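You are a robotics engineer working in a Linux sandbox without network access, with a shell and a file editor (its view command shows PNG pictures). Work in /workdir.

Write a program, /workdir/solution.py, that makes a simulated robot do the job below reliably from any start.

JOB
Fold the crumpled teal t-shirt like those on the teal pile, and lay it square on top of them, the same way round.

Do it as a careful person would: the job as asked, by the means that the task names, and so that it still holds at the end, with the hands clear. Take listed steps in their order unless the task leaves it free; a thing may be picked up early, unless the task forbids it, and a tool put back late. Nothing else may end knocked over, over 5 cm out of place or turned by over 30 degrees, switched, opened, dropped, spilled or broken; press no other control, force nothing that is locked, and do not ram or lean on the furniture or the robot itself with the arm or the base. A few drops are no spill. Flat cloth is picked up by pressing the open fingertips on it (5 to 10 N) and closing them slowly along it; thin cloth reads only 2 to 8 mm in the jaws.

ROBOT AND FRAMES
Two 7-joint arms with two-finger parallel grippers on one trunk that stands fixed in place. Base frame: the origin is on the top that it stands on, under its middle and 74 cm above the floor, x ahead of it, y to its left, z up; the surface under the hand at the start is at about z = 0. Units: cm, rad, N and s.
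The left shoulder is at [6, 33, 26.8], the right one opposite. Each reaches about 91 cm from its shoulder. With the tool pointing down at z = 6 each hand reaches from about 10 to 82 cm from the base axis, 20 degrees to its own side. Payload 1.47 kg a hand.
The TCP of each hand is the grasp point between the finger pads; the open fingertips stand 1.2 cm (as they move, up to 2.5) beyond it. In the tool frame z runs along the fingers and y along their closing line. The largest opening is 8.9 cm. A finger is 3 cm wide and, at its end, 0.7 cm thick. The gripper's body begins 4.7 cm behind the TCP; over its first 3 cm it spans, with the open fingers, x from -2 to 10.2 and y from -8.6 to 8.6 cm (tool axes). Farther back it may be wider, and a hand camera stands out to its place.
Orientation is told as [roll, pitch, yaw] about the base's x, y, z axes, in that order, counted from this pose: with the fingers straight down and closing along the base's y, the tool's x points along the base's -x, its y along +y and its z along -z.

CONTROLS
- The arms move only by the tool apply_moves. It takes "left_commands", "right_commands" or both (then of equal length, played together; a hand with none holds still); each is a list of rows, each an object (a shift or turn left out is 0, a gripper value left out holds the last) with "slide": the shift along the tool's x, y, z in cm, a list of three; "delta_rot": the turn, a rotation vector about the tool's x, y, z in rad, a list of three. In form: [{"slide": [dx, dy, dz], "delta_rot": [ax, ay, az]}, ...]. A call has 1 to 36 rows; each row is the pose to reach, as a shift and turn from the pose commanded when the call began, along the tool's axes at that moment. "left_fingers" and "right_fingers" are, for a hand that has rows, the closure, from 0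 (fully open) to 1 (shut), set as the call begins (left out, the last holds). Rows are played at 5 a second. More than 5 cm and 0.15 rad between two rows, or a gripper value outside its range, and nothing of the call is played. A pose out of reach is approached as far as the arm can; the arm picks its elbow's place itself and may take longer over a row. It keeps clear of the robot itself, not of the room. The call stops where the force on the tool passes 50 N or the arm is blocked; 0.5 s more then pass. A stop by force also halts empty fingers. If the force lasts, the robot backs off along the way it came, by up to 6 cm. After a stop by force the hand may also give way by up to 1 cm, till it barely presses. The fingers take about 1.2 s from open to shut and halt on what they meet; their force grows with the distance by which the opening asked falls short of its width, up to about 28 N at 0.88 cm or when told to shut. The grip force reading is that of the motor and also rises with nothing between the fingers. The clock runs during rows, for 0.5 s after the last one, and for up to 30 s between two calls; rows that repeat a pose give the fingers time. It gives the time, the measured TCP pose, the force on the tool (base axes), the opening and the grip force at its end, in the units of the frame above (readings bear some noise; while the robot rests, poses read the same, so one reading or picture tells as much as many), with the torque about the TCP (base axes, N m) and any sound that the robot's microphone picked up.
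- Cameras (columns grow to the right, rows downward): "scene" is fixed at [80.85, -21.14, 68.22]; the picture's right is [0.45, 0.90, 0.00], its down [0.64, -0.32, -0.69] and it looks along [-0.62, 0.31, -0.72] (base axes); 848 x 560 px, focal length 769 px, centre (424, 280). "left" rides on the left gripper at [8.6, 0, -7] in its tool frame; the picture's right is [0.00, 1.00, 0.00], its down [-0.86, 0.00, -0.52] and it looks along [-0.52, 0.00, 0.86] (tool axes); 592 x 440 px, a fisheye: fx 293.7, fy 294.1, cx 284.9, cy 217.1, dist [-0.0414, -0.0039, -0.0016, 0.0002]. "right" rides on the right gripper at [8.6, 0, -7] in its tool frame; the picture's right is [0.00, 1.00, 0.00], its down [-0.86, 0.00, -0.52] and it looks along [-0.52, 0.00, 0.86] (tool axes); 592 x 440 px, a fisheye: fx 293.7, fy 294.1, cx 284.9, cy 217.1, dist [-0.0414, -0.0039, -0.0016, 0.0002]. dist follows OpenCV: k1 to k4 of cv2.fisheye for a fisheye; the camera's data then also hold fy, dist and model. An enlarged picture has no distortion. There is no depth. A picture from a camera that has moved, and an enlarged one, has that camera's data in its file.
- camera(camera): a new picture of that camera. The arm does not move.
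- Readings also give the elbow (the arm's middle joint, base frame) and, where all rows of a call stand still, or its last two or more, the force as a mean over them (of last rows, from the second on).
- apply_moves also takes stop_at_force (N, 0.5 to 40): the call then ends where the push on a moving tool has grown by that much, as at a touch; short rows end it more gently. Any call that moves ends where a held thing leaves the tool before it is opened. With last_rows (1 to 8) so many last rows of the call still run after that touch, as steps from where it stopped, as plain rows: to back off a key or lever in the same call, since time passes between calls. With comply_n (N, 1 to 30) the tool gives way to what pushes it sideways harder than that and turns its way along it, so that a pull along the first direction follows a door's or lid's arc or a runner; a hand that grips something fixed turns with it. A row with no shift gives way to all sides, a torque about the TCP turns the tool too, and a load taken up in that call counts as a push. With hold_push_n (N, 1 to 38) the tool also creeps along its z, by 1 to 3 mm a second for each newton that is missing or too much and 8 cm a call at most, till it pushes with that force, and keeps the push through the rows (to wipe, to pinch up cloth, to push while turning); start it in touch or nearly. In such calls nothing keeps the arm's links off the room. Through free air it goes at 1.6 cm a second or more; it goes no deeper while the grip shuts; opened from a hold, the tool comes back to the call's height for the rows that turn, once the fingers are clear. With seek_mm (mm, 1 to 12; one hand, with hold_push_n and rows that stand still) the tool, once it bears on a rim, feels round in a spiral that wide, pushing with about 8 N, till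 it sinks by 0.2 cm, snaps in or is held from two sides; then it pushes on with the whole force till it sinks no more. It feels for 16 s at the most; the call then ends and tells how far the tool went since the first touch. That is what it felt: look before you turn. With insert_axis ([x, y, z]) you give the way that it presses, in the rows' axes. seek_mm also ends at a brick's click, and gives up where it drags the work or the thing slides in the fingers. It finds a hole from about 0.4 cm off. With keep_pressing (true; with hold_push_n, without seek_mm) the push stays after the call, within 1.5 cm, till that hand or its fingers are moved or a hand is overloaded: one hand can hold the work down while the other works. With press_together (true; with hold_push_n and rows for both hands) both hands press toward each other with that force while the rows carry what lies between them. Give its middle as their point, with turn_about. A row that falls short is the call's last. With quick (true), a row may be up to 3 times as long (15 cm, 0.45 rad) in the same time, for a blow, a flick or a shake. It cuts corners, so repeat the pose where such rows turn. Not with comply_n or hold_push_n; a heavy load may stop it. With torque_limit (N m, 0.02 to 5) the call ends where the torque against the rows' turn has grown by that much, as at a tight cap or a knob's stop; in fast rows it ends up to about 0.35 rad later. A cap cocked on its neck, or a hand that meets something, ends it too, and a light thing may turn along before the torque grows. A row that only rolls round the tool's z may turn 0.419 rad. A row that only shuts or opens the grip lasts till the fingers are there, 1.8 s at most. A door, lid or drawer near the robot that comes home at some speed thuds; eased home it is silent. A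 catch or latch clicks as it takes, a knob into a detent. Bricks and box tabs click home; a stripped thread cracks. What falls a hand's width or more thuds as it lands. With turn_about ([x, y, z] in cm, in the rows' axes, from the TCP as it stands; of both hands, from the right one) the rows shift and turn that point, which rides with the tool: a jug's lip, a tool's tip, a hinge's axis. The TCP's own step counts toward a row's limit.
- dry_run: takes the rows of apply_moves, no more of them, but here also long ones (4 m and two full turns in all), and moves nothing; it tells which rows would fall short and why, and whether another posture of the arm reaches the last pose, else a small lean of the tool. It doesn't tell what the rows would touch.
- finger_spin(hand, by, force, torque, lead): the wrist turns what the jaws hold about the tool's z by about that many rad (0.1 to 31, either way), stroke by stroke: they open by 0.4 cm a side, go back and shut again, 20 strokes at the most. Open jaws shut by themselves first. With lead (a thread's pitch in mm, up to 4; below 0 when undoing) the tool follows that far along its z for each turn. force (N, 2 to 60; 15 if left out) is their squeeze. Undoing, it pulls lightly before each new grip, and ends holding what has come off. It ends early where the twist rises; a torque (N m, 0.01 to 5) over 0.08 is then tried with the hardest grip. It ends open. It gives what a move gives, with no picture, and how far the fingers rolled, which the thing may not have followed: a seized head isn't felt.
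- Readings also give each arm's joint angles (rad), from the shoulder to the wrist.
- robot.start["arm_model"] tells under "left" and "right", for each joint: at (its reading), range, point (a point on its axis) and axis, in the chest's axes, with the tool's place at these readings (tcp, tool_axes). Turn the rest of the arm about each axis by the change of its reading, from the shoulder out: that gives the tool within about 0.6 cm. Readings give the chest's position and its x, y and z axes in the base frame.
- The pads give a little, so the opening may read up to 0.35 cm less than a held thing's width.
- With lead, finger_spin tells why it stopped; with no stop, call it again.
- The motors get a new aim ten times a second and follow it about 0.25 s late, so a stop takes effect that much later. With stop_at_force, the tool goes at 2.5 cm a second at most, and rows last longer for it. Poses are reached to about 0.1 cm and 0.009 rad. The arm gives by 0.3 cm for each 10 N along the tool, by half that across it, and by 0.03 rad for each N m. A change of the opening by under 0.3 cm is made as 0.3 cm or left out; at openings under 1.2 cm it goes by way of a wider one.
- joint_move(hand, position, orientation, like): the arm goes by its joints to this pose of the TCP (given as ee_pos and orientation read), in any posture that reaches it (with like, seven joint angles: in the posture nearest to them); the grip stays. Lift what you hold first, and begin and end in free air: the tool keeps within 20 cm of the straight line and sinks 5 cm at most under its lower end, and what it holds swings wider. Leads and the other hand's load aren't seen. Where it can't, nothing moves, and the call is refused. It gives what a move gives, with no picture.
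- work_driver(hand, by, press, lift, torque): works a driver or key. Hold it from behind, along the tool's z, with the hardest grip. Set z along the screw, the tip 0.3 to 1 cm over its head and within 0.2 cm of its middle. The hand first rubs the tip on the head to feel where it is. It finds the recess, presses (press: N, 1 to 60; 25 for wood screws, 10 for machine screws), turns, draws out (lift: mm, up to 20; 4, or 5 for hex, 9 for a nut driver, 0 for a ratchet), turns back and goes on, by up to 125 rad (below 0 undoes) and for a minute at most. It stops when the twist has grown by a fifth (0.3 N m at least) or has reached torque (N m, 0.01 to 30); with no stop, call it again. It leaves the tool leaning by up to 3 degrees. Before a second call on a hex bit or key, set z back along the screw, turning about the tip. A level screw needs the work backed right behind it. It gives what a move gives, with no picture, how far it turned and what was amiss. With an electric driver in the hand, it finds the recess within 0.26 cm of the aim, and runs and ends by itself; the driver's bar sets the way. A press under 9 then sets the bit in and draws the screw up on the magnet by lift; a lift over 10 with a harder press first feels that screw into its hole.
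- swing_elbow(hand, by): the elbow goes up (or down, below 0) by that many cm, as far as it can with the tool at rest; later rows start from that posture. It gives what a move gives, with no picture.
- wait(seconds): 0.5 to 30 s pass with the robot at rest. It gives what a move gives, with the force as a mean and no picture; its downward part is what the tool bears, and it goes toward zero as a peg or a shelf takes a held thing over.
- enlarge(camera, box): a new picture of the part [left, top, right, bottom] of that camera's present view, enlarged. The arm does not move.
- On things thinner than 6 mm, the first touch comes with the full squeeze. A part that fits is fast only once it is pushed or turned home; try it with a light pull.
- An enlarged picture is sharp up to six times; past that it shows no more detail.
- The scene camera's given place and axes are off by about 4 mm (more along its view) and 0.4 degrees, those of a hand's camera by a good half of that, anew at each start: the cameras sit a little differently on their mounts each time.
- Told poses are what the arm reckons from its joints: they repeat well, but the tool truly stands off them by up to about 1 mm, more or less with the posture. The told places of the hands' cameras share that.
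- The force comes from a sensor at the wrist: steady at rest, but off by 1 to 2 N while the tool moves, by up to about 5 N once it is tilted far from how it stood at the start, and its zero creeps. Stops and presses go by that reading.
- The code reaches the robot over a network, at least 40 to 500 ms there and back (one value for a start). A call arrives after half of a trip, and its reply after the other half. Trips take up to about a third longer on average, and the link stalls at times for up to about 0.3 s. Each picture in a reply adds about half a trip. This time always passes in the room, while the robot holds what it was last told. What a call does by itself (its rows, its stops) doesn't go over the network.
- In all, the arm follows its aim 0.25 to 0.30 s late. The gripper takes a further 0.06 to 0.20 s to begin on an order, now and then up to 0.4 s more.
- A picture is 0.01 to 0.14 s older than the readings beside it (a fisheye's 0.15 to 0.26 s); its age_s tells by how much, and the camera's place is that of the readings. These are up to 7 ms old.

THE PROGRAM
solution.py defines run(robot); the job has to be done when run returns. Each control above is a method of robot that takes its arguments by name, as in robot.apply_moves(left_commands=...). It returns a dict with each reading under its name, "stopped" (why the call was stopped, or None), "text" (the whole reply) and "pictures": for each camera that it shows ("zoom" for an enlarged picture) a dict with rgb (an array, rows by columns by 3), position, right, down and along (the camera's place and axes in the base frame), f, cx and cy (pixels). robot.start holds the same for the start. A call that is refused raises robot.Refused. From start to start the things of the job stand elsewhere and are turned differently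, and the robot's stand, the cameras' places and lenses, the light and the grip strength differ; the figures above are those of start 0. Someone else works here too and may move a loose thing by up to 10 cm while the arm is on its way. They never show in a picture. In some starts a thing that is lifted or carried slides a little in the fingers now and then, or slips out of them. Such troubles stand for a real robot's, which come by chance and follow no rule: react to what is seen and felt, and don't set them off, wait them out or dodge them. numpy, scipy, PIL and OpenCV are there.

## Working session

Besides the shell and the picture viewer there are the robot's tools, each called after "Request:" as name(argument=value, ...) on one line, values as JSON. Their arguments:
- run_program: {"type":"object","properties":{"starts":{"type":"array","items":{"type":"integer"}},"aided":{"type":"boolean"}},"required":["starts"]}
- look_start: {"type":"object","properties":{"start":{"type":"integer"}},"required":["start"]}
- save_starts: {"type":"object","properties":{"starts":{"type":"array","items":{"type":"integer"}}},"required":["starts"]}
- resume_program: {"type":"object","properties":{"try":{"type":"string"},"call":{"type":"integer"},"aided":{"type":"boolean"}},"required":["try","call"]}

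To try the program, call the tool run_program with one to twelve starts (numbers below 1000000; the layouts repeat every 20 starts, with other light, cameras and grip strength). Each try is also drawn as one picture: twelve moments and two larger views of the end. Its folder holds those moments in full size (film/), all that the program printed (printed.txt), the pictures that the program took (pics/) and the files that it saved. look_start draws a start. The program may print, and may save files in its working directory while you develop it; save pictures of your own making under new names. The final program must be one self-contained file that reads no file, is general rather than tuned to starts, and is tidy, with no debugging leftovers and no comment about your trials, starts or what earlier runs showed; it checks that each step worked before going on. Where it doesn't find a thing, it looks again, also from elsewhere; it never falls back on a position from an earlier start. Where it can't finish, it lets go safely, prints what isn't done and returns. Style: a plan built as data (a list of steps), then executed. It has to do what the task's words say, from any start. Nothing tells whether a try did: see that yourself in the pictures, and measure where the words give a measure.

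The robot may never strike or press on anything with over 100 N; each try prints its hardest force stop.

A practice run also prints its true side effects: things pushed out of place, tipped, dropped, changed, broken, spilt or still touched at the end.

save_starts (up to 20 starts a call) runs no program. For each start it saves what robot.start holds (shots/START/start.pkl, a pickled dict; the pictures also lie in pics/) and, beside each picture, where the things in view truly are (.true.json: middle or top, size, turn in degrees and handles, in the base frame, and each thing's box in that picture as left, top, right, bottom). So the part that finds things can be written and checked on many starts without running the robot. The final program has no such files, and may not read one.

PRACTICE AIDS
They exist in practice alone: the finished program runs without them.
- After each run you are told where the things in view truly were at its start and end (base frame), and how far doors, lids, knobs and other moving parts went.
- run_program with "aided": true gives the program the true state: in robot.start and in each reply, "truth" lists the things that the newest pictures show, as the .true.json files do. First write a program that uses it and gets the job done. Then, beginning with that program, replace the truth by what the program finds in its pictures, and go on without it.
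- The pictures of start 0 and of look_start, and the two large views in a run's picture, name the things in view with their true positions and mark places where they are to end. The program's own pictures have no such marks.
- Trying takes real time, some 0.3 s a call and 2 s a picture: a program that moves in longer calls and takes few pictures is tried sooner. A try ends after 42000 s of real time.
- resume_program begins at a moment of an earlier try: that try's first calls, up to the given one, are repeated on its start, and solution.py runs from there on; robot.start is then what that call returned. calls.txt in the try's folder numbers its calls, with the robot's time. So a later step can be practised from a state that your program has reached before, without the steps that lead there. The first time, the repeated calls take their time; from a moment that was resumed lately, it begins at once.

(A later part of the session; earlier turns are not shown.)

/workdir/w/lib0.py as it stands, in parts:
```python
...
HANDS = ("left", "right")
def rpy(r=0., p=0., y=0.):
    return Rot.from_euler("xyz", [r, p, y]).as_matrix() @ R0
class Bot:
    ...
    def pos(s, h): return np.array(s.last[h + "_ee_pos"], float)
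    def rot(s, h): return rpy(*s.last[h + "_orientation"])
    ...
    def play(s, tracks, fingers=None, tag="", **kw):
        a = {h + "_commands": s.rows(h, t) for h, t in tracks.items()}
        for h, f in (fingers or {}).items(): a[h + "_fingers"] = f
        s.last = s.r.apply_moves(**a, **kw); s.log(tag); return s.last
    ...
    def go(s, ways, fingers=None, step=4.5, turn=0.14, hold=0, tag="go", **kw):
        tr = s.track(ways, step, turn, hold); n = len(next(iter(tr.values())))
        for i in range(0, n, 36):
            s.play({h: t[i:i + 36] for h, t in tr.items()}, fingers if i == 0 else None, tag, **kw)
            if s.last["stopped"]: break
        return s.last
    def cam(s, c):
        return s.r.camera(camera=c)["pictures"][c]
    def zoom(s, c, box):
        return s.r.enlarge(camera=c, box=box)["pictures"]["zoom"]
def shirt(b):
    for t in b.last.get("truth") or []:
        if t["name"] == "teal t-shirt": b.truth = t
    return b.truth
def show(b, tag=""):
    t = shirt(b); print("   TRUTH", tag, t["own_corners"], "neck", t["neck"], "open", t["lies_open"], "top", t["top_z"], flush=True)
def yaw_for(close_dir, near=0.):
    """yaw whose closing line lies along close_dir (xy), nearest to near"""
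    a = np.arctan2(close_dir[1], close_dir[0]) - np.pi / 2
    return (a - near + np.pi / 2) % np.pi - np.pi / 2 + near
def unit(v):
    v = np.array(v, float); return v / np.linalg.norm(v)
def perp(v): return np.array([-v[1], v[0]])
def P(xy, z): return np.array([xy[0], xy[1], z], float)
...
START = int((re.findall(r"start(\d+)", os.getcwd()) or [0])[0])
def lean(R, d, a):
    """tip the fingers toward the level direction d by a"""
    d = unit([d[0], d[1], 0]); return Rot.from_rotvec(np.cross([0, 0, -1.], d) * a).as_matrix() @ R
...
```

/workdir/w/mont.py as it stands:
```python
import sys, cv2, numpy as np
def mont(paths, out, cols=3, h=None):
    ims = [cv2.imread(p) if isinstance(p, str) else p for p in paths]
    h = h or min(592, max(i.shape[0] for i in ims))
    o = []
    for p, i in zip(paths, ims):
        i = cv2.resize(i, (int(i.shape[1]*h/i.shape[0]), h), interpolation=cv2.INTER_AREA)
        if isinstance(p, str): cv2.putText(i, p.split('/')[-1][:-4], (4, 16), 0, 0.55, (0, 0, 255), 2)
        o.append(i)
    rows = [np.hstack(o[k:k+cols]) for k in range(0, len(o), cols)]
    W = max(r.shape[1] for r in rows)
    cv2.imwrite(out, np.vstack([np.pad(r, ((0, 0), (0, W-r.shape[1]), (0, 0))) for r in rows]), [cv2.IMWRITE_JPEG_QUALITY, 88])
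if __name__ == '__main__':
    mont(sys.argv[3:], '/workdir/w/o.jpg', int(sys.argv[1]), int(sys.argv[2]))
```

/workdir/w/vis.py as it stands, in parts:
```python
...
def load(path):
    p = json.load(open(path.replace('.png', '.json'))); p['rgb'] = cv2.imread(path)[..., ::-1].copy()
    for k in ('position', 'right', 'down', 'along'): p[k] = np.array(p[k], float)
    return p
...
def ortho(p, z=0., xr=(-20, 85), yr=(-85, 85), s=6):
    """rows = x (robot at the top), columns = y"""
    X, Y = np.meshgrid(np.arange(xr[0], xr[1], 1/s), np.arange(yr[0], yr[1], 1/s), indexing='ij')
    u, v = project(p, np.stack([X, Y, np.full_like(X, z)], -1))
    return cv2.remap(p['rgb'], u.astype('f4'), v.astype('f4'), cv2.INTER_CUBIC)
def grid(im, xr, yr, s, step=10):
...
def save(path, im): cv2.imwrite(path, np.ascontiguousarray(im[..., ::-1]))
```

View /workdir/runs/007_start10/film.png

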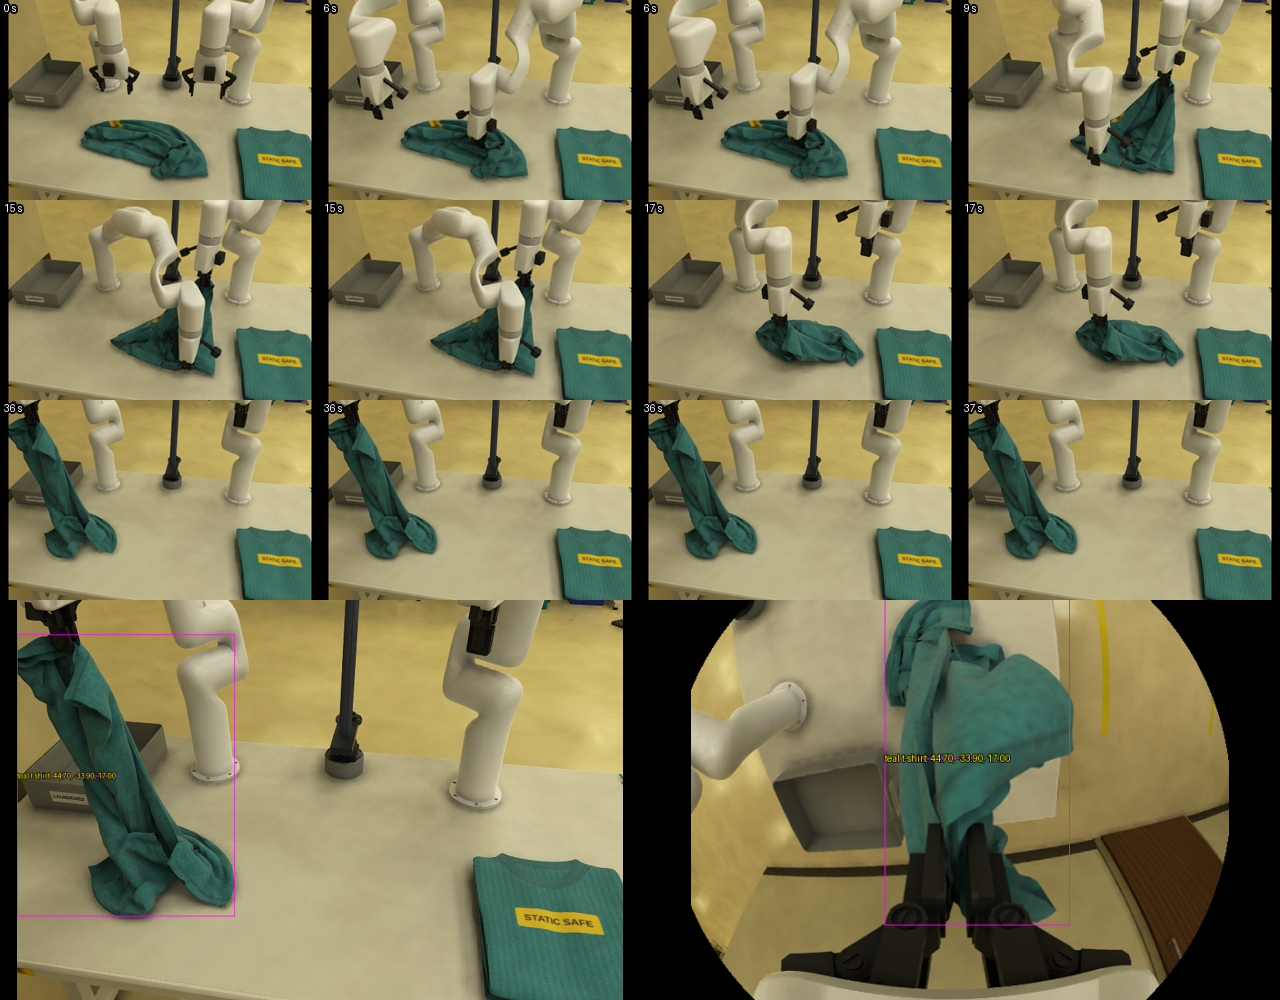

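```bash
cd /workdir; ls runs/007_start10/pics/*.png | xargs -n1 basename | tr '\n' ' '; cat runs/007_start10/calls.txt | tr '\n' ';'; P=runs/007_start10/pics; python3 w/mont.py 2 440 $P/00[1-9]*.png $P/01[0-3]*.png runs/005_start10/pics/005_left.png
```

```text
000_left.png 000_right.png 000_scene.png 006_scene.png 011_right.png 013_scene.png 016_scene.png 017_left.png 018_right.png 1 3.4 s apply_moves;2 4.6 s apply_moves;3 6.3 s apply_moves;4 9.3 s apply_moves;5 9.4 s camera;6 11.9 s apply_moves;7 13.2 s apply_moves;8 14.7 s apply_moves;9 14.8 s camera;10 16.7 s apply_moves;11 16.8 s camera;12 36.2 s apply_moves;13 36.3 s camera;14 36.4 s camera;15 36.6 s camera;[ WARN:0@0.046] global loadsave.cpp:275 findDecoder imread_('runs/005_start10/pics/005_left.png'): can't open/read file: check file path/integrity
Traceback (most recent call last):
  File "/workdir/w/mont.py", line 14, in <module>
    mont(sys.argv[3:], '/workdir/w/o.jpg', int(sys.argv[1]), int(sys.argv[2]))
    ~~~~^^^^^^^^^^^^^^^^^^^^^^^^^^^^^^^^^^^^^^^^^^^^^^^^^^^^^^^^^^^^^^^^^^^^^^
  File "/workdir/w/mont.py", line 7, in mont
    i = cv2.resize(i, (int(i.shape[1]*h/i.shape[0]), h), interpolation=cv2.INTER_AREA)
                           ^^^^^^^
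AttributeError: 'NoneType' object has no attribute 'shape'
```

View /workdir/w/o.jpg

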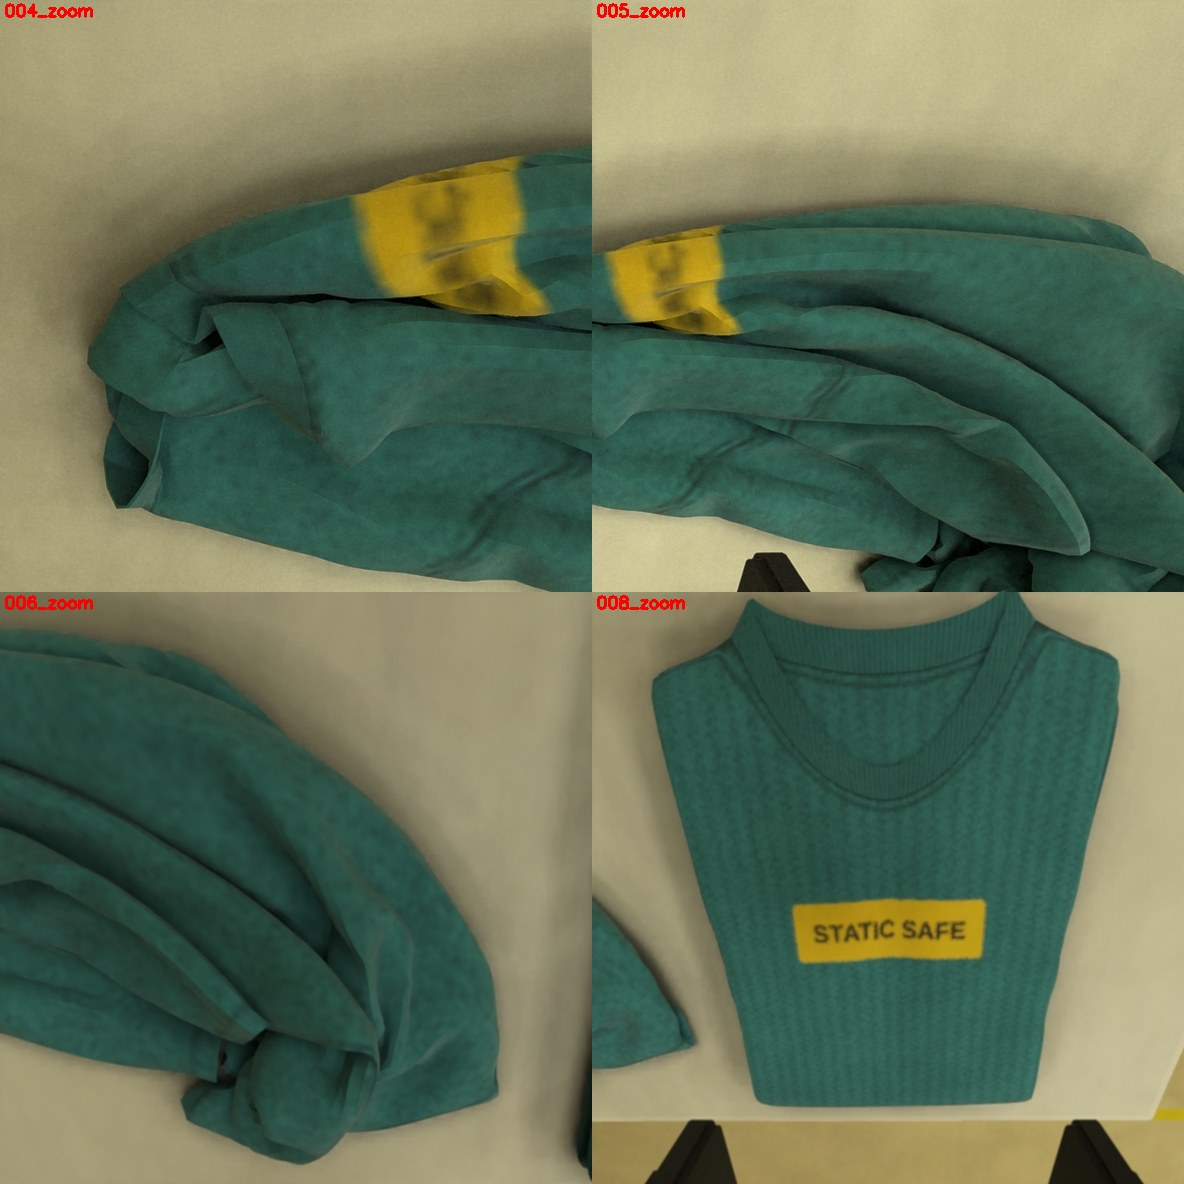

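```bash
cd /workdir; P=runs/007_start10/pics; python3 w/mont.py 2 400 $P/006_scene.png $P/011_right.png $P/013_scene.png $(ls runs/005_start10/pics/*left.png | tail -1)
```

```text
(no output)
```

View /workdir/w/o.jpg

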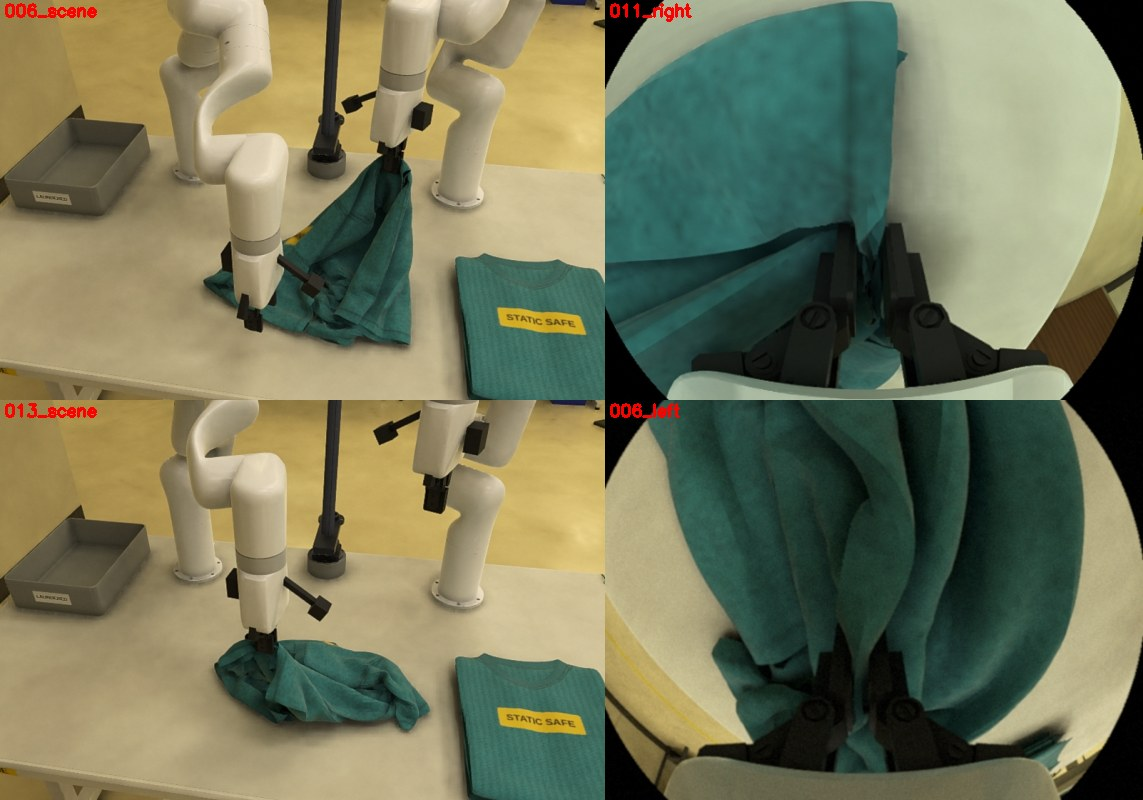

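```bash
cd /workdir; cat >> w/lib0.py <<'EOF'
import builtins
_log = open("log.txt", "a")
def print(*a, **k):
    k.pop("flush", None); builtins.print(*a, file=_log, **k); _log.flush()
def hold(b, fingers, n=2, tag="hold", **kw):
    return b.play({h: [(b.pos(h), b.rot(h))] * n for h in fingers}, fingers, tag, **kw)
def F(b, h): return np.array(b.last[h + "_ft_force"])
def stretch(b, limit=2.0, step=1.5, most=85):
    for _ in range(14):
        pl, pr = b.pos("left"), b.pos("right"); d = unit(pl - pr)
        ten = (F(b, "right") - F(b, "left")) @ d / 2
        print("   span %.1f tension %.2f" % (np.linalg.norm(pl - pr), ten))
        if ten > limit or np.linalg.norm(pl - pr) > most or min(b.last[h + "_gripper_width"] for h in HANDS) < 0.1: break
        s = step * (2 if ten < 0.35 else 1)
        b.go({"left": [(pl + d * s, None)], "right": [(pr - d * s, None)]}, tag="stretch")
EOF
cat > w/e.py <<'EOF'
def calib(b):
    for h, xy in (("right", [30, -38]), ("left", [22, 8])):
        for f in (0, 0.2, 0.4, 0.55, 0.7, 1.0):
            b.go({h: [(P(xy, 4.5), rpy())]}, {h: f}, hold=4)
            b.go({h: [(P(xy, 0), rpy())]}, step=0.3, stop_at_force=4, tag="touch")
        b.go({h: [(P(xy, 25), rpy())]})
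def grab(b, h, xy, z, R, f=0.5):
    b.go({h: [(P(xy, z + 5), R), (P(xy, z), R)]}, {h: f}, step=4)
    hold(b, {h: 1.0}, 5, "close")
def run(robot):
    b = Bot(robot); t = shirt(b); show(b)
    V = START // 20
    if V == 6: return calib(b)
    oc = np.array(t["own_corners"]); neck = np.array(t["neck"])
    ax = unit((oc[3] - neck)[:2])
    a = np.arctan2(ax[1], ax[0]) - 0.3; d = np.array([np.cos(a), np.sin(a)])
    YL = lambda c: rpy(0, 0, yaw_for(c, 1.57)); YR = lambda c: rpy(0, 0, yaw_for(c, -1.57))
    hem = oc[0][:2] + 0.5 * ax
    Bend = oc[3][:2] - 2.0 * d
    Amid = oc[2][:2] - 9 * ax + 0.0 * perp(ax)
    L90, R90 = rpy(0, 0, 1.57), rpy(0, 0, -1.57)
    if V in (0, 1):
        g, z, c = (Bend, 8.0, perp(d)) if V == 0 else (Amid, 2.7, perp(ax))
        b.go({"left": [(P(g, 14), YL(c))], "right": [(P(hem + [-5, -36], 22), YR(perp(ax)))]}, {"left": 0.5, "right": 0.5})
        grab(b, "left", g, z, YL(c))
        b.go({"left": [(P(g, 14), None), (P(g + [-16, 4], 20), None)], "right": [(P(hem + [-5, -32], 20), None), (P(hem + [0, -3], 10), None)]}, {"left": 1.0}); show(b); b.cam("scene")
        hem = np.array(shirt(b)["own_corners"])[0][:2] + 0.5 * ax
        grab(b, "right", hem, 2.7, YR(perp(ax)))
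        b.go({"left": [([36, 16, 35], None), ([42, 18, 52], L90)], "right": [(P(hem + [0, -12], 15), None), ([42, -24, 50], R90)]}, {"right": 1.0}, hold=1)
    if V in (2, 3):
        g, z, c = (Bend, 8.0, perp(d)) if V == 2 else (Amid, 2.7, perp(ax))
        b.go({"right": [(P(g, 14), YR(c))], "left": [(P(hem + [-5, 36], 22), YL(perp(ax)))]}, {"left": 0.5, "right": 0.5})
        grab(b, "right", g, z, YR(c))
        b.go({"right": [(P(g, 14), None), (P(g + [-8, -26], 20), None)], "left": [(P(hem + [-5, 32], 20), None), (P(hem + [0, 3], 10), None)]}, {"right": 1.0}); show(b); b.cam("scene")
        hem = np.array(shirt(b)["own_corners"])[0][:2] + 0.5 * ax
        grab(b, "left", hem, 2.7, YL(perp(ax)))
        b.go({"right": [([42, -28, 35], None), ([42, -28, 52], R90)], "left": [(P(hem + [0, 6], 15), None), ([42, 16, 50], L90)]}, {"left": 1.0}, hold=1)
    if V in (4, 5):
        first, second = ("left", "right") if V == 4 else ("right", "left")
        Y = {"left": YL, "right": YR}; sg = {"left": 1, "right": -1}
        b.go({first: [(P(Bend, 14), Y[first](perp(d)))], second: [(P(Amid + [-5, 36 * sg[second]], 22), Y[second](perp(ax)))]}, {"left": 0.5, "right": 0.5})
        grab(b, first, Bend, 8.0, Y[first](perp(d)))
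        b.go({first: [(P(Bend, 14), None), (P(Bend + ([-20, 0] if V == 4 else [-18, -26]), 20), None)], second: [(P(Amid + [-5, 32 * sg[second]], 20), None), (P(Amid + [0, 3 * sg[second]], 10), None)]}, {first: 1.0}); show(b); b.cam("scene")
        g = np.array(shirt(b)["own_corners"])[2][:2] - 2 * ax
        grab(b, second, g, 2.7, Y[second](perp(ax)))
        b.go({"right": [([45, -26, 25], None), ([42, -30, 52], R90)], "left": [([42, 10, 25], None), ([42, 20, 52], L90)]}, {second: 1.0}, hold=1)
    show(b); b.cam("scene")
    stretch(b); show(b)
    b.cam("scene"); b.cam("left"); b.cam("right")
EOF
cat w/lib0.py w/e.py > solution.py
```

```text
(no output)
```

Request:
run_program(starts=[10,30,50,70,90,110,130], aided=true)

```text
start 10: the program ran to its end; ended at 21 s after 16 calls; force stops 0; side effects: shirt is still touched; picture: runs/008_start10/film.png
truly, at the start (base frame, cm): teal t-shirt middle [45.5, -2.1, 2.0], its own corners (two of the hem, then the upper outer ends) [[58.3, 0.7, 0.2], [53.9, 3.4, 0.2], [53.7, 0.1, 0.5], [48.7, 4.2, 6.8]], the middle of its top edge [43.7, -26.8, 0.8], 26% lying open; folded teal t-shirt middle [47.0, 45.0, 2.9], turned 91.0 degrees; folded teal t-shirt middle [46.4, 45.7, 0.9], turned 89.0 degrees
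truly, at the end (base frame, cm): teal t-shirt middle [41.5, 0.1, 23.4], its own corners (two of the hem, then the upper outer ends) [[42.0, -33.1, 47.1], [40.6, -31.7, 2.8], [34.7, -2.3, 0.4], [42.2, 28.8, 51.4]], the middle of its top edge [36.2, 25.0, 16.6], 15% lying open

start 30: the program ran to its end; ended at 32 s after 22 calls; force stops 0; side effects: shirt is still touched; picture: runs/008_start30/film.png
truly, at the start (base frame, cm): teal t-shirt middle [45.5, -2.1, 2.0], its own corners (two of the hem, then the upper outer ends) [[58.3, 0.7, 0.2], [53.9, 3.4, 0.2], [53.7, 0.1, 0.5], [48.7, 4.2, 6.8]], the middle of its top edge [43.7, -26.8, 0.8], 26% lying open; folded teal t-shirt middle [47.0, 45.0, 2.9], turned 91.0 degrees
truly, at the end (base frame, cm): teal t-shirt middle [41.6, 4.4, 36.7], its own corners (two of the hem, then the upper outer ends) [[41.8, -40.7, 46.6], [39.6, -2.9, 18.6], [44.6, 36.7, 46.8], [42.6, -5.2, 7.1]], the middle of its top edge [34.2, 19.4, 31.9], 14% lying open

start 50: the program ran to its end; ended at 25 s after 14 calls; force stops 0; side effects: shirt is still touched; picture: runs/008_start50/film.png
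truly, at the start (base frame, cm): teal t-shirt middle [45.5, -2.1, 2.0], its own corners (two of the hem, then the upper outer ends) [[58.3, 0.7, 0.2], [53.9, 3.4, 0.2], [53.7, 0.1, 0.5], [48.7, 4.2, 6.8]], the middle of its top edge [43.7, -26.8, 0.8], 26% lying open; folded teal t-shirt middle [47.0, 45.0, 2.9], turned 91.0 degrees; folded teal t-shirt middle [46.4, 45.7, 0.9], turned 89.0 degrees
truly, at the end (base frame, cm): teal t-shirt middle [42.6, -5.6, 22.5], its own corners (two of the hem, then the upper outer ends) [[41.9, 17.8, 46.8], [46.8, 19.1, 2.7], [54.7, -4.9, 0.5], [41.9, -28.8, 51.2]], the middle of its top edge [43.3, -32.5, 15.8], 17% lying open

start 70: the program ran to its end; ended at 31 s after 21 calls; force stops 0; side effects: shirt is still touched; picture: runs/008_start70/film.png
truly, at the start (base frame, cm): teal t-shirt middle [45.5, -2.2, 2.0], its own corners (two of the hem, then the upper outer ends) [[58.3, 0.7, 0.2], [53.9, 3.4, 0.2], [53.7, 0.1, 0.5], [48.7, 4.1, 6.8]], the middle of its top edge [43.7, -26.8, 0.8], 26% lying open; folded teal t-shirt middle [47.0, 44.9, 2.9], turned 91.0 degrees
truly, at the end (base frame, cm): teal t-shirt middle [41.8, -14.5, 36.4], its own corners (two of the hem, then the upper outer ends) [[41.7, 31.5, 46.2], [44.2, -4.0, 15.9], [44.0, -37.0, 49.1], [39.5, -6.3, 8.5]], the middle of its top edge [41.4, -38.8, 27.8], 12% lying open

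start 90: the program ran to its end; ended at 29 s after 17 calls; force stops 0; side effects: shirt is still touched; picture: runs/008_start90/film.png
truly, at the start (base frame, cm): teal t-shirt middle [45.5, -2.1, 2.0], its own corners (two of the hem, then the upper outer ends) [[58.3, 0.7, 0.2], [53.9, 3.4, 0.2], [53.7, 0.1, 0.5], [48.7, 4.2, 6.8]], the middle of its top edge [43.7, -26.8, 0.8], 26% lying open
truly, at the end (base frame, cm): teal t-shirt middle [42.2, -7.9, 32.3], its own corners (two of the hem, then the upper outer ends) [[50.3, 14.1, 0.2], [44.3, -28.7, 0.7], [41.9, -35.6, 50.3], [42.1, 29.4, 51.0]], the middle of its top edge [38.1, -8.5, 39.8], 17% lying open

start 110: the program ran to its end; ended at 23 s after 12 calls; force stops 0; side effects: shirt is still touched; picture: runs/008_start110/film.png
truly, at the start (base frame, cm): teal t-shirt middle [45.5, -2.1, 2.0], its own corners (two of the hem, then the upper outer ends) [[58.3, 0.7, 0.2], [53.9, 3.4, 0.2], [53.7, 0.1, 0.5], [48.7, 4.2, 6.8]], the middle of its top edge [43.7, -26.8, 0.8], 26% lying open; folded teal t-shirt middle [47.0, 45.0, 2.9], turned 91.0 degrees; folded teal t-shirt middle [46.4, 45.7, 0.9], turned 89.0 degrees
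truly, at the end (base frame, cm): teal t-shirt middle [41.7, 6.3, 34.2], its own corners (two of the hem, then the upper outer ends) [[46.3, 16.3, 35.4], [41.7, 23.3, 0.5], [41.8, 20.7, 48.7], [41.8, -27.7, 51.0]], the middle of its top edge [50.4, -2.5, 27.8], 18% lying open

start 130: the program ran to its end; ended at 60 s after 26 calls; force stops 0; side effects: none; picture: runs/008_start130/film.png
truly, at the start (base frame, cm): teal t-shirt middle [45.5, -2.1, 2.0], its own corners (two of the hem, then the upper outer ends) [[58.3, 0.7, 0.2], [53.9, 3.4, 0.2], [53.7, 0.1, 0.5], [48.7, 4.2, 6.8]], the middle of its top edge [43.7, -26.8, 0.8], 26% lying open; folded teal t-shirt middle [47.0, 45.0, 2.9], turned 91.0 degrees
truly, at the end (base frame, cm): teal t-shirt middle [45.5, -2.1, 2.0], its own corners (two of the hem, then the upper outer ends) [[58.3, 0.7, 0.2], [53.9, 3.4, 0.2], [53.7, 0.1, 0.5], [48.7, 4.2, 6.8]], the middle of its top edge [43.7, -26.8, 0.8], 26% lying open; laundry tote middle [14.0, -60.0, 4.3], turned 0.0 degrees
```

```bash
cd /workdir; grep touch runs/008_start130/log.txt | sed -E 's/ o[-0-9.,]+//g' | cut -c1-110; for s in 10 50 90; do echo == $s; grep -E 'close|span' runs/008_start$s/log.txt | sed -E 's/ o[-0-9.,]+//g'| cut -c1-150; done; tail -3 runs/008_start10/log.txt | cut -c1-200; python3 w/mont.py 3 360 $(for s in 10 30 50 70 90 110; do ls runs/008_start$s/pics/*scene.png | tail -1; done)
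```

```text
[5s t=6.6] touch l 35.7,16.2,34.0 F0.0,0.1,0.0 w8.89 g0.1 | r 30.0,-38.0,1.2 F0.0,0.1,0.4 w8.89 g0.3 stopped i
[8s t=11.1] touch l 35.7,16.3,34.0 F-0.1,0.0,0.0 w8.89 g0.1 | r 30.0,-38.0,1.8 F-0.2,0.1,0.9 w7.09 g0.5 stoppe
[11s t=15.5] touch l 35.7,16.3,34.0 F-0.1,0.1,-0.1 w8.89 g0.1 | r 30.0,-37.9,2.2 F0.2,-0.6,0.6 w5.29 g0.2 stop
[14s t=19.8] touch l 35.7,16.2,34.0 F-0.1,0.1,0.1 w8.89 g0.1 | r 30.0,-38.0,2.4 F0.0,0.2,0.5 w4.0 g0.1 stopped
[17s t=23.9] touch l 35.7,16.3,34.0 F-0.1,0.2,0.0 w8.89 g0.1 | r 30.0,-38.0,2.5 F0.3,-0.3,0.0 w2.66 g0.3 stopp
[20s t=28.2] touch l 35.7,16.2,34.0 F-0.2,0.0,-0.1 w8.89 g0.0 | r 30.0,-38.0,2.4 F0.5,0.0,0.5 w0.0 g21.0 stopp
[26s t=36.6] touch l 22.0,8.0,1.2 F0.0,0.0,0.7 w8.89 g0.5 | r 30.1,-37.9,25.0 F0.0,-0.4,-0.3 w0.0 g21.4 stoppe
[29s t=41.1] touch l 22.0,8.0,1.9 F-0.1,0.8,1.8 w7.09 g0.2 | r 30.1,-37.9,25.0 F0.2,-0.1,-0.2 w0.0 g21.2 stopp
[32s t=45.5] touch l 22.0,8.0,2.3 F0.0,0.0,0.1 w5.29 g0.1 | r 30.1,-37.9,25.0 F-0.1,-0.1,-0.4 w0.0 g20.7 stopp
[36s t=49.8] touch l 22.0,8.0,2.4 F-0.3,0.2,0.8 w4.0 g0.2 | r 30.1,-37.9,25.0 F-0.1,-0.3,-0.2 w0.0 g20.7 stopp
[39s t=53.9] touch l 22.0,8.0,2.5 F0.0,0.0,0.9 w2.66 g0.1 | r 30.1,-37.9,25.0 F-0.2,-0.2,-0.3 w0.0 g21.1 stopp
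[42s t=58.0] touch l 22.0,8.0,2.5 F-0.1,-0.5,0.6 w0.0 g20.9 | r 30.1,-37.9,25.0 F0.2,-0.4,-0.3 w0.0 g21.5 stop
== 10
[38s t=7.0] close l 47.7,2.5,8.0 F0.0,0.0,0.1 w0.25 g22.4 | r 53.4,-34.8,22.0 F0.0,-0.1,-0.1 w4.4 g0.0
[125s t=13.2] close l 31.9,6.4,20.1 F0.2,-0.2,-0.4 w0.25 g23.1 | r 58.6,1.3,2.9 F0.2,0.0,3.0 w0.31 g23.0
   span 41.7 tension 0.30
   span 47.8 tension 0.40
   span 50.7 tension 0.30
   span 56.5 tension 1.69
   span 59.5 tension 3.64
== 50
[40s t=8.0] close l 53.4,37.2,22.0 F-0.3,0.1,0.0 w4.4 g0.1 | r 47.8,2.4,8.0 F0.1,0.2,0.3 w0.25 g27.7
[155s t=16.5] close l 58.6,1.2,2.9 F0.6,-0.3,2.9 w0.25 g28.3 | r 39.7,-23.6,20.1 F-0.2,0.3,-0.2 w0.25 g28.4
   span 44.1 tension 0.45
   span 47.0 tension 1.40
   span 49.9 tension 2.40
== 90
[40s t=7.5] close l 47.8,2.4,8.0 F0.1,-0.2,-0.2 w0.24 g26.9 | r 47.3,-44.9,22.0 F-0.2,0.1,0.1 w4.47 g0.0
[166s t=17.1] close l 27.8,2.3,20.0 F0.3,-0.2,-0.3 w0.24 g26.7 | r 53.5,-1.8,2.7 F-0.1,0.5,2.4 w0.63 g17.6
   span 50.0 tension 0.70
   span 52.9 tension 0.70
   span 55.9 tension 0.80
   span 58.9 tension 1.15
   span 61.9 tension 1.90
   span 64.8 tension 4.10
[238s t=20.8] stretch l 42.1,26.8,52.4 o0.01,0.01,1.56 F0.0,-3.9,-0.6 w0.25 g22.4 | r 41.9,-32.6,49.6 o-0.01,-0.00,-1.57 F0.4,3.4,-0.8 w0.31 g22.8
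   span 59.5 tension 3.64
   TRUTH  [[42.0, -33.1, 47.2], [39.3, -31.5, 2.9], [34.7, -2.3, 0.4], [42.2, 28.8, 51.4]] neck [39.5, 26.5, 16.3] open 0.15 top 51.4
```

View /workdir/w/o.jpg

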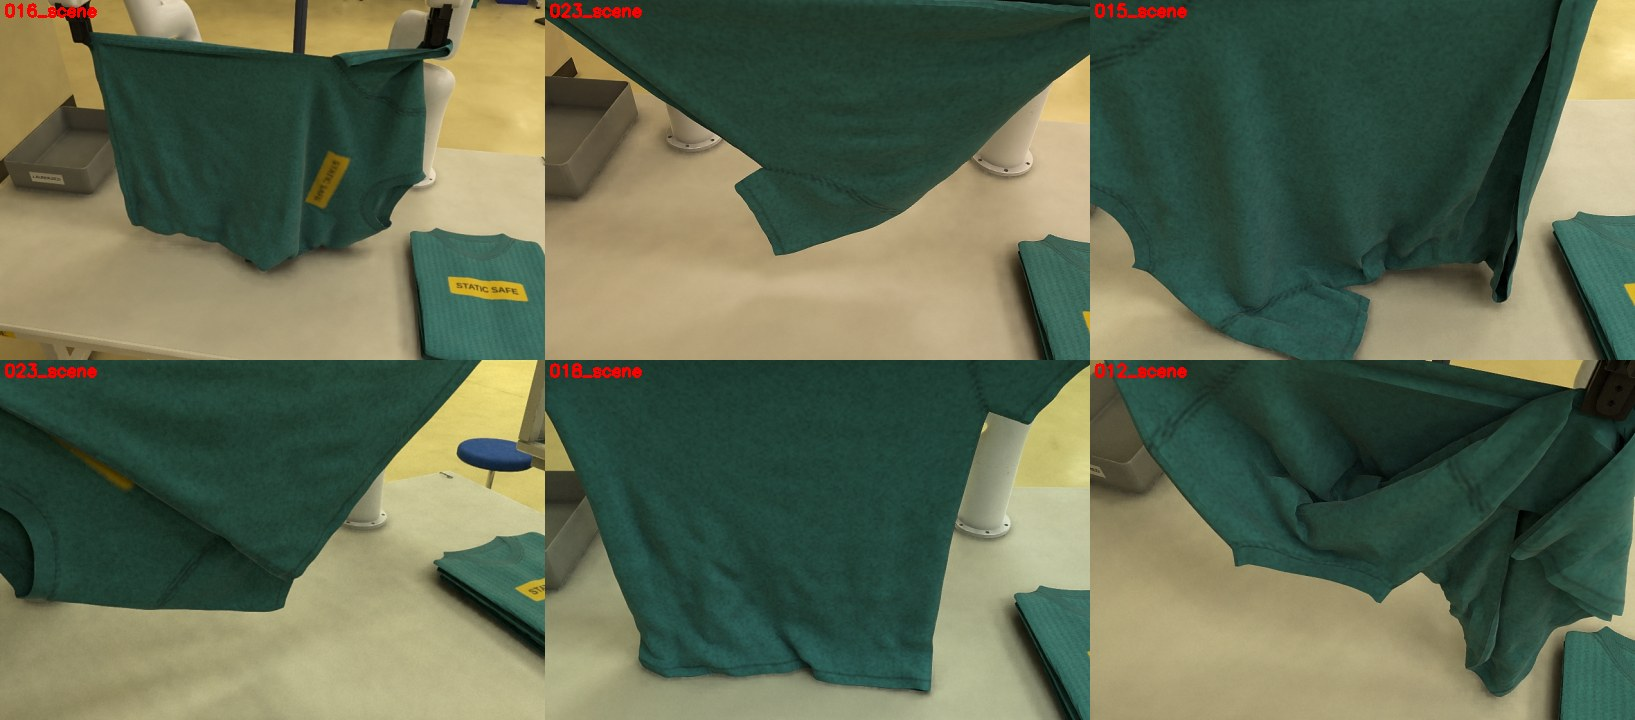

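```bash
cd /workdir; cat runs/008_start10/calls.txt | tr '\n' ';'; cat >> w/lib0.py <<'EOF'
SHOULDER = {"left": np.array([6., 33, 26.8]), "right": np.array([6., -33, 26.8])}
def stretch_of(h, p, R):
    z = R[:, 2]; d = np.array(p) - 24.7 * z - SHOULDER[h]; a = d @ z
    return np.hypot(a, np.linalg.norm(d - a * z) - 7.6)
def reachable(h, p, R, most=62.5):
    out = np.array(p) - SHOULDER[h]
    for a in np.arange(0, 1.6, 0.02):
        Rl = lean(R, out, a)
        if stretch_of(h, p, Rl) <= most: return Rl
    return Rl
def tip(h, p, R):
    """pose that puts the shut fingertips at p"""
    R = reachable(h, np.array(p, float) - 2.5 * R[:, 2], R); return (np.array(p, float) - 2.5 * R[:, 2], R)
def survey(b, yl=12, yr=-24, x=42):
    b.go({"left": [([x, yl, 40], rpy(0, 0.35, 0))], "right": [([x, yr, 40], rpy(0, 0.35, 0))]}, {"left": 0, "right": 0}, hold=1, tag="survey")
    b.cam("left"); b.cam("right"); show(b)
L90, R90 = rpy(0, 0, np.pi / 2), rpy(0, 0, -np.pi / 2)
EOF
cat > w/e.py <<'EOF'
def run(robot):
    b = Bot(robot)
    L = lambda p, a=0: tip("left", p, lean(L90, [0, -1], a)); R = lambda p, a=0: tip("right", p, lean(R90, [0, 1], a))
    b.go({"left": [L([30, 17, 66], 0.7), L([18, 15, 71], 0.8)], "right": [R([30, -38, 56], 0.3), R([18, -40, 59], 0.4)]}, hold=2); show(b); b.cam("scene")
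    b.go({"left": [L([40, 15, 48], 0.3), L([62, 15, 24]), L([76, 15, 8])], "right": [R([40, -40, 36], 0.1), R([58, -40, 14]), R([65, -40, 3])]}, hold=1); show(b); b.cam("scene")
    b.cam("left"); b.cam("right")
    b.go({"left": [L([77, 15, 3])], "right": [R([66, -40, 1])]})
    hold(b, {"left": 0.4, "right": 0.4}, 3)
    b.go({h: [(b.pos(h) + [0, 0, 10], None)] for h in HANDS})
    survey(b); b.cam("scene")
    b.zoom("left", [60, 0, 520, 440]); b.zoom("right", [100, 0, 540, 440])
EOF
cat w/lib0.py w/e.py > solution.py
```

```text
1 3.2 s apply_moves;2 4.4 s apply_moves;3 7.0 s apply_moves;4 9.4 s apply_moves;5 9.5 s camera;6 10.8 s apply_moves;7 13.2 s apply_moves;8 17.2 s apply_moves;9 17.3 s camera;10 18.3 s apply_moves;11 19.1 s apply_moves;12 19.9 s apply_moves;13 20.8 s apply_moves;14 20.9 s camera;15 21.0 s camera;16 21.1 s camera;
```

Request:
resume_program(try="008_start10", call=12, aided=true)

```text
start 10: the program ran to its end; ended at 38 s after 15 calls; force stops 0; side effects: none; picture: runs/009_start10/film.png
truly, at the start (base frame, cm): teal t-shirt middle [45.5, -2.1, 2.0], its own corners (two of the hem, then the upper outer ends) [[58.3, 0.7, 0.2], [53.9, 3.4, 0.2], [53.7, 0.1, 0.5], [48.7, 4.2, 6.8]], the middle of its top edge [43.7, -26.8, 0.8], 26% lying open; folded teal t-shirt middle [47.0, 45.0, 2.9], turned 91.0 degrees; folded teal t-shirt middle [46.4, 45.7, 0.9], turned 89.0 degrees
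truly, at the end (base frame, cm): teal t-shirt middle [50.9, -4.3, -0.4], its own corners (two of the hem, then the upper outer ends) [[70.4, -39.3, -3.7], [32.0, -38.1, 0.2], [21.9, 10.0, 0.1], [73.6, 11.4, -13.9]], the middle of its top edge [47.7, 11.7, 0.6], 74% lying open
```

```bash
cd /workdir; sed -E 's/ o[-0-9.,]+//g' runs/009_start10/log.txt | cut -c1-300; P=runs/009_start10/pics; ls $P/*.png | xargs -n1 basename | tr '\n' ' '; python3 w/mont.py 3 400 $(ls $P/*scene.png | tail -3) $(ls $P/*left.png | tail -2| head -1) $P/*zoom.png
```

```text
[24s t=22.5] go l 17.9,16.6,72.6 F-0.2,-0.6,-1.1 w0.25 g22.7 | r 17.9,-41.0,61.3 F0.0,1.0,-0.5 w0.31 g22.8
   TRUTH  [[18.0, -40.5, 58.8], [16.9, -37.8, 15.5], [12.6, 12.4, 4.1], [17.9, 17.3, 70.4]] neck [11.3, 14.8, 38.6] open 0.12 top 72.8
[78s t=27.8] go l 75.8,15.0,10.7 F-0.3,-1.0,-0.1 w0.25 g22.6 | r 64.9,-40.0,5.5 F0.5,1.0,0.0 w0.31 g23.0
   TRUTH  [[65.0, -40.5, 3.1], [32.0, -38.1, 0.2], [21.9, 10.0, 0.1], [76.0, 16.9, 9.6]] neck [46.8, 11.5, 0.6] open 0.74 top 9.6
[94s t=29.2] go l 76.7,15.1,5.5 F-0.1,-0.7,0.4 w0.25 g23.0 | r 66.0,-40.0,3.5 F0.4,0.8,0.1 w0.31 g23.0
[109s t=31.2] hold l 76.7,15.1,5.4 F-0.1,-0.1,-0.2 w5.33 g0.0 | r 66.0,-40.0,3.5 F0.4,0.2,0.2 w5.27 g0.0
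[123s t=33.2] go l 76.7,15.1,15.3 F0.1,0.1,-0.2 w5.33 g0.1 | r 66.0,-40.0,13.5 F0.2,0.3,-0.2 w5.27 g0.1
[133s t=37.2] survey l 42.0,12.1,40.1 F0.0,0.0,0.0 w8.87 g0.1 | r 42.0,-24.1,40.0 F0.0,0.1,0.2 w8.87 g0.2
   TRUTH  [[70.4, -39.3, -3.7], [32.0, -38.1, 0.2], [21.9, 10.0, 0.1], [73.6, 11.4, -13.9]] neck [47.7, 11.7, 0.6] open 0.74 top 4.1
018_scene.png 021_scene.png 022_left.png 023_right.png 029_left.png 030_right.png 031_scene.png 032_zoom.png 033_zoom.png 
```

View /workdir/w/o.jpg

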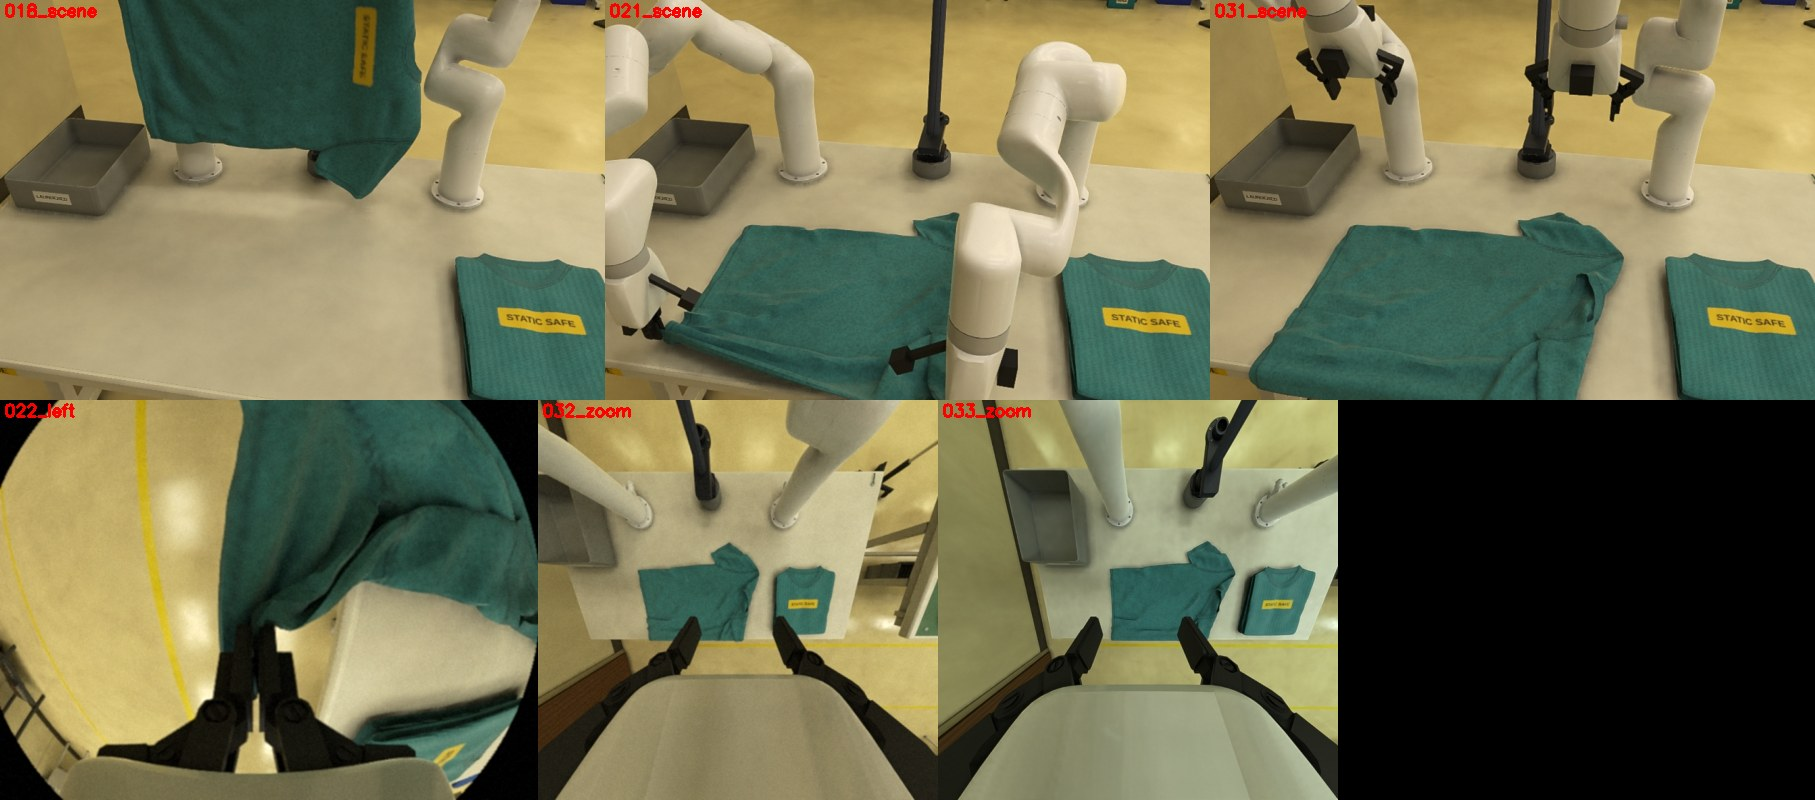

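```bash
cd /workdir/w; python3 -c "
from vis import *
xr=(10,75);yr=(-50,65)
ims=[grid(ortho(load('../runs/009_start10/pics/'+n),0.3,xr,yr,9),xr,yr,9,5) for n in ('029_left.png','030_right.png')]
save('o.jpg',np.vstack(ims))
"
```

```text
(no output)
```

View /workdir/w/o.jpg

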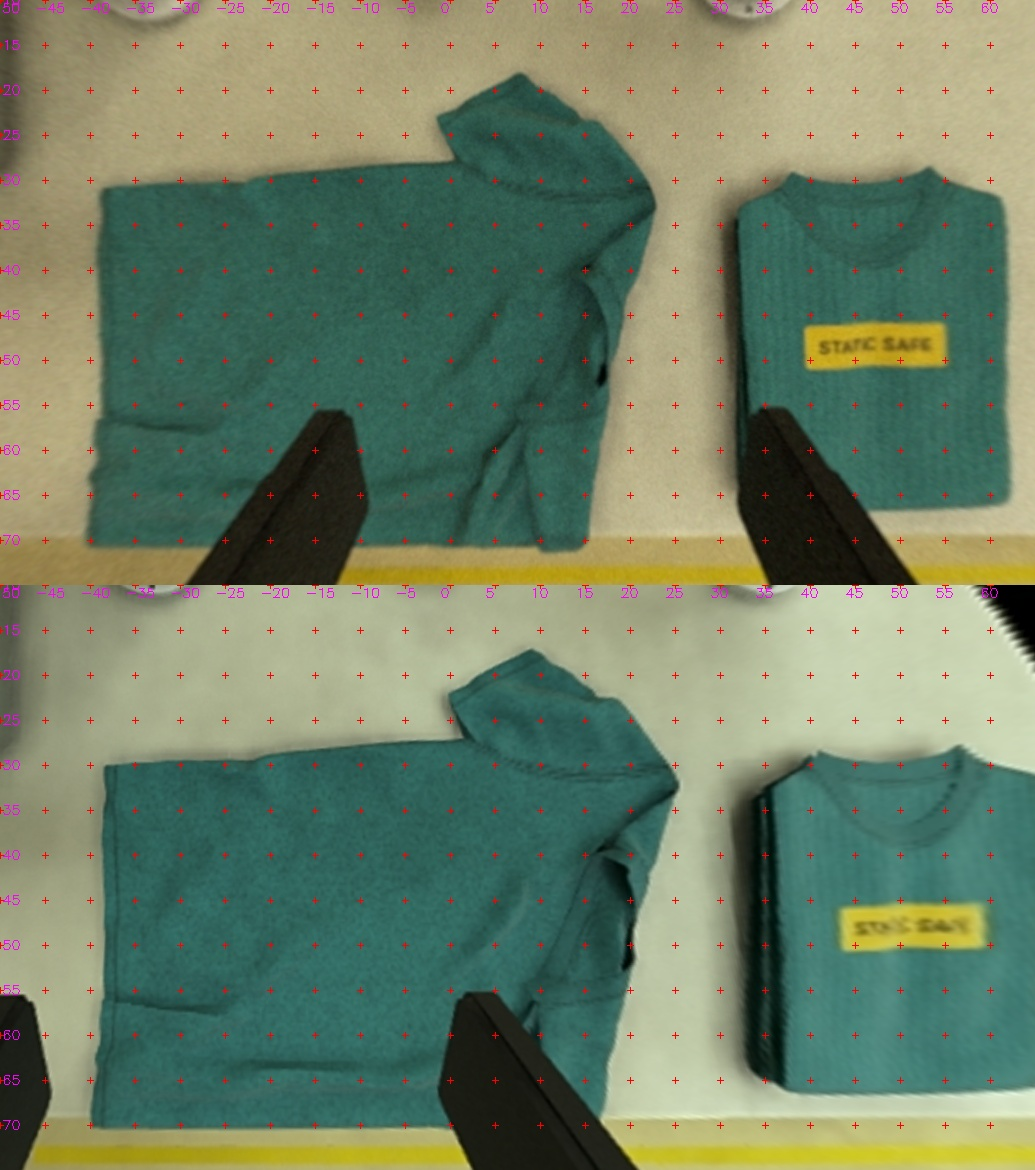

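```bash
cd /workdir; cat > w/e.py <<'EOF'
def run(robot):
    b = Bot(robot); t = shirt(b); show(b)
    c = np.array(t["centre"][:2])
    R = rpy(0, 0.35, 0)
    for dx, dy in ((0, 0), (0, 8), (-8, 4)):
        b.go({"left": [([48 + dx, 14 + dy, 40], R)], "right": [([48 + dx, -28 + dy, 40], R)]}, hold=2)
        b.cam("left"); b.cam("right")
    for dx, dy in ((6, -4), (6, 4), (12, 0)):
        b.go({"left": [([35, 48, 35], R)], "right": [([c[0] + dx, c[1] + dy, 28], R)]}, hold=2)
        b.cam("right"); b.zoom("right", [110, 30, 460, 290])
EOF
cat w/lib0.py w/e.py > solution.py
```

```text
(no output)
```

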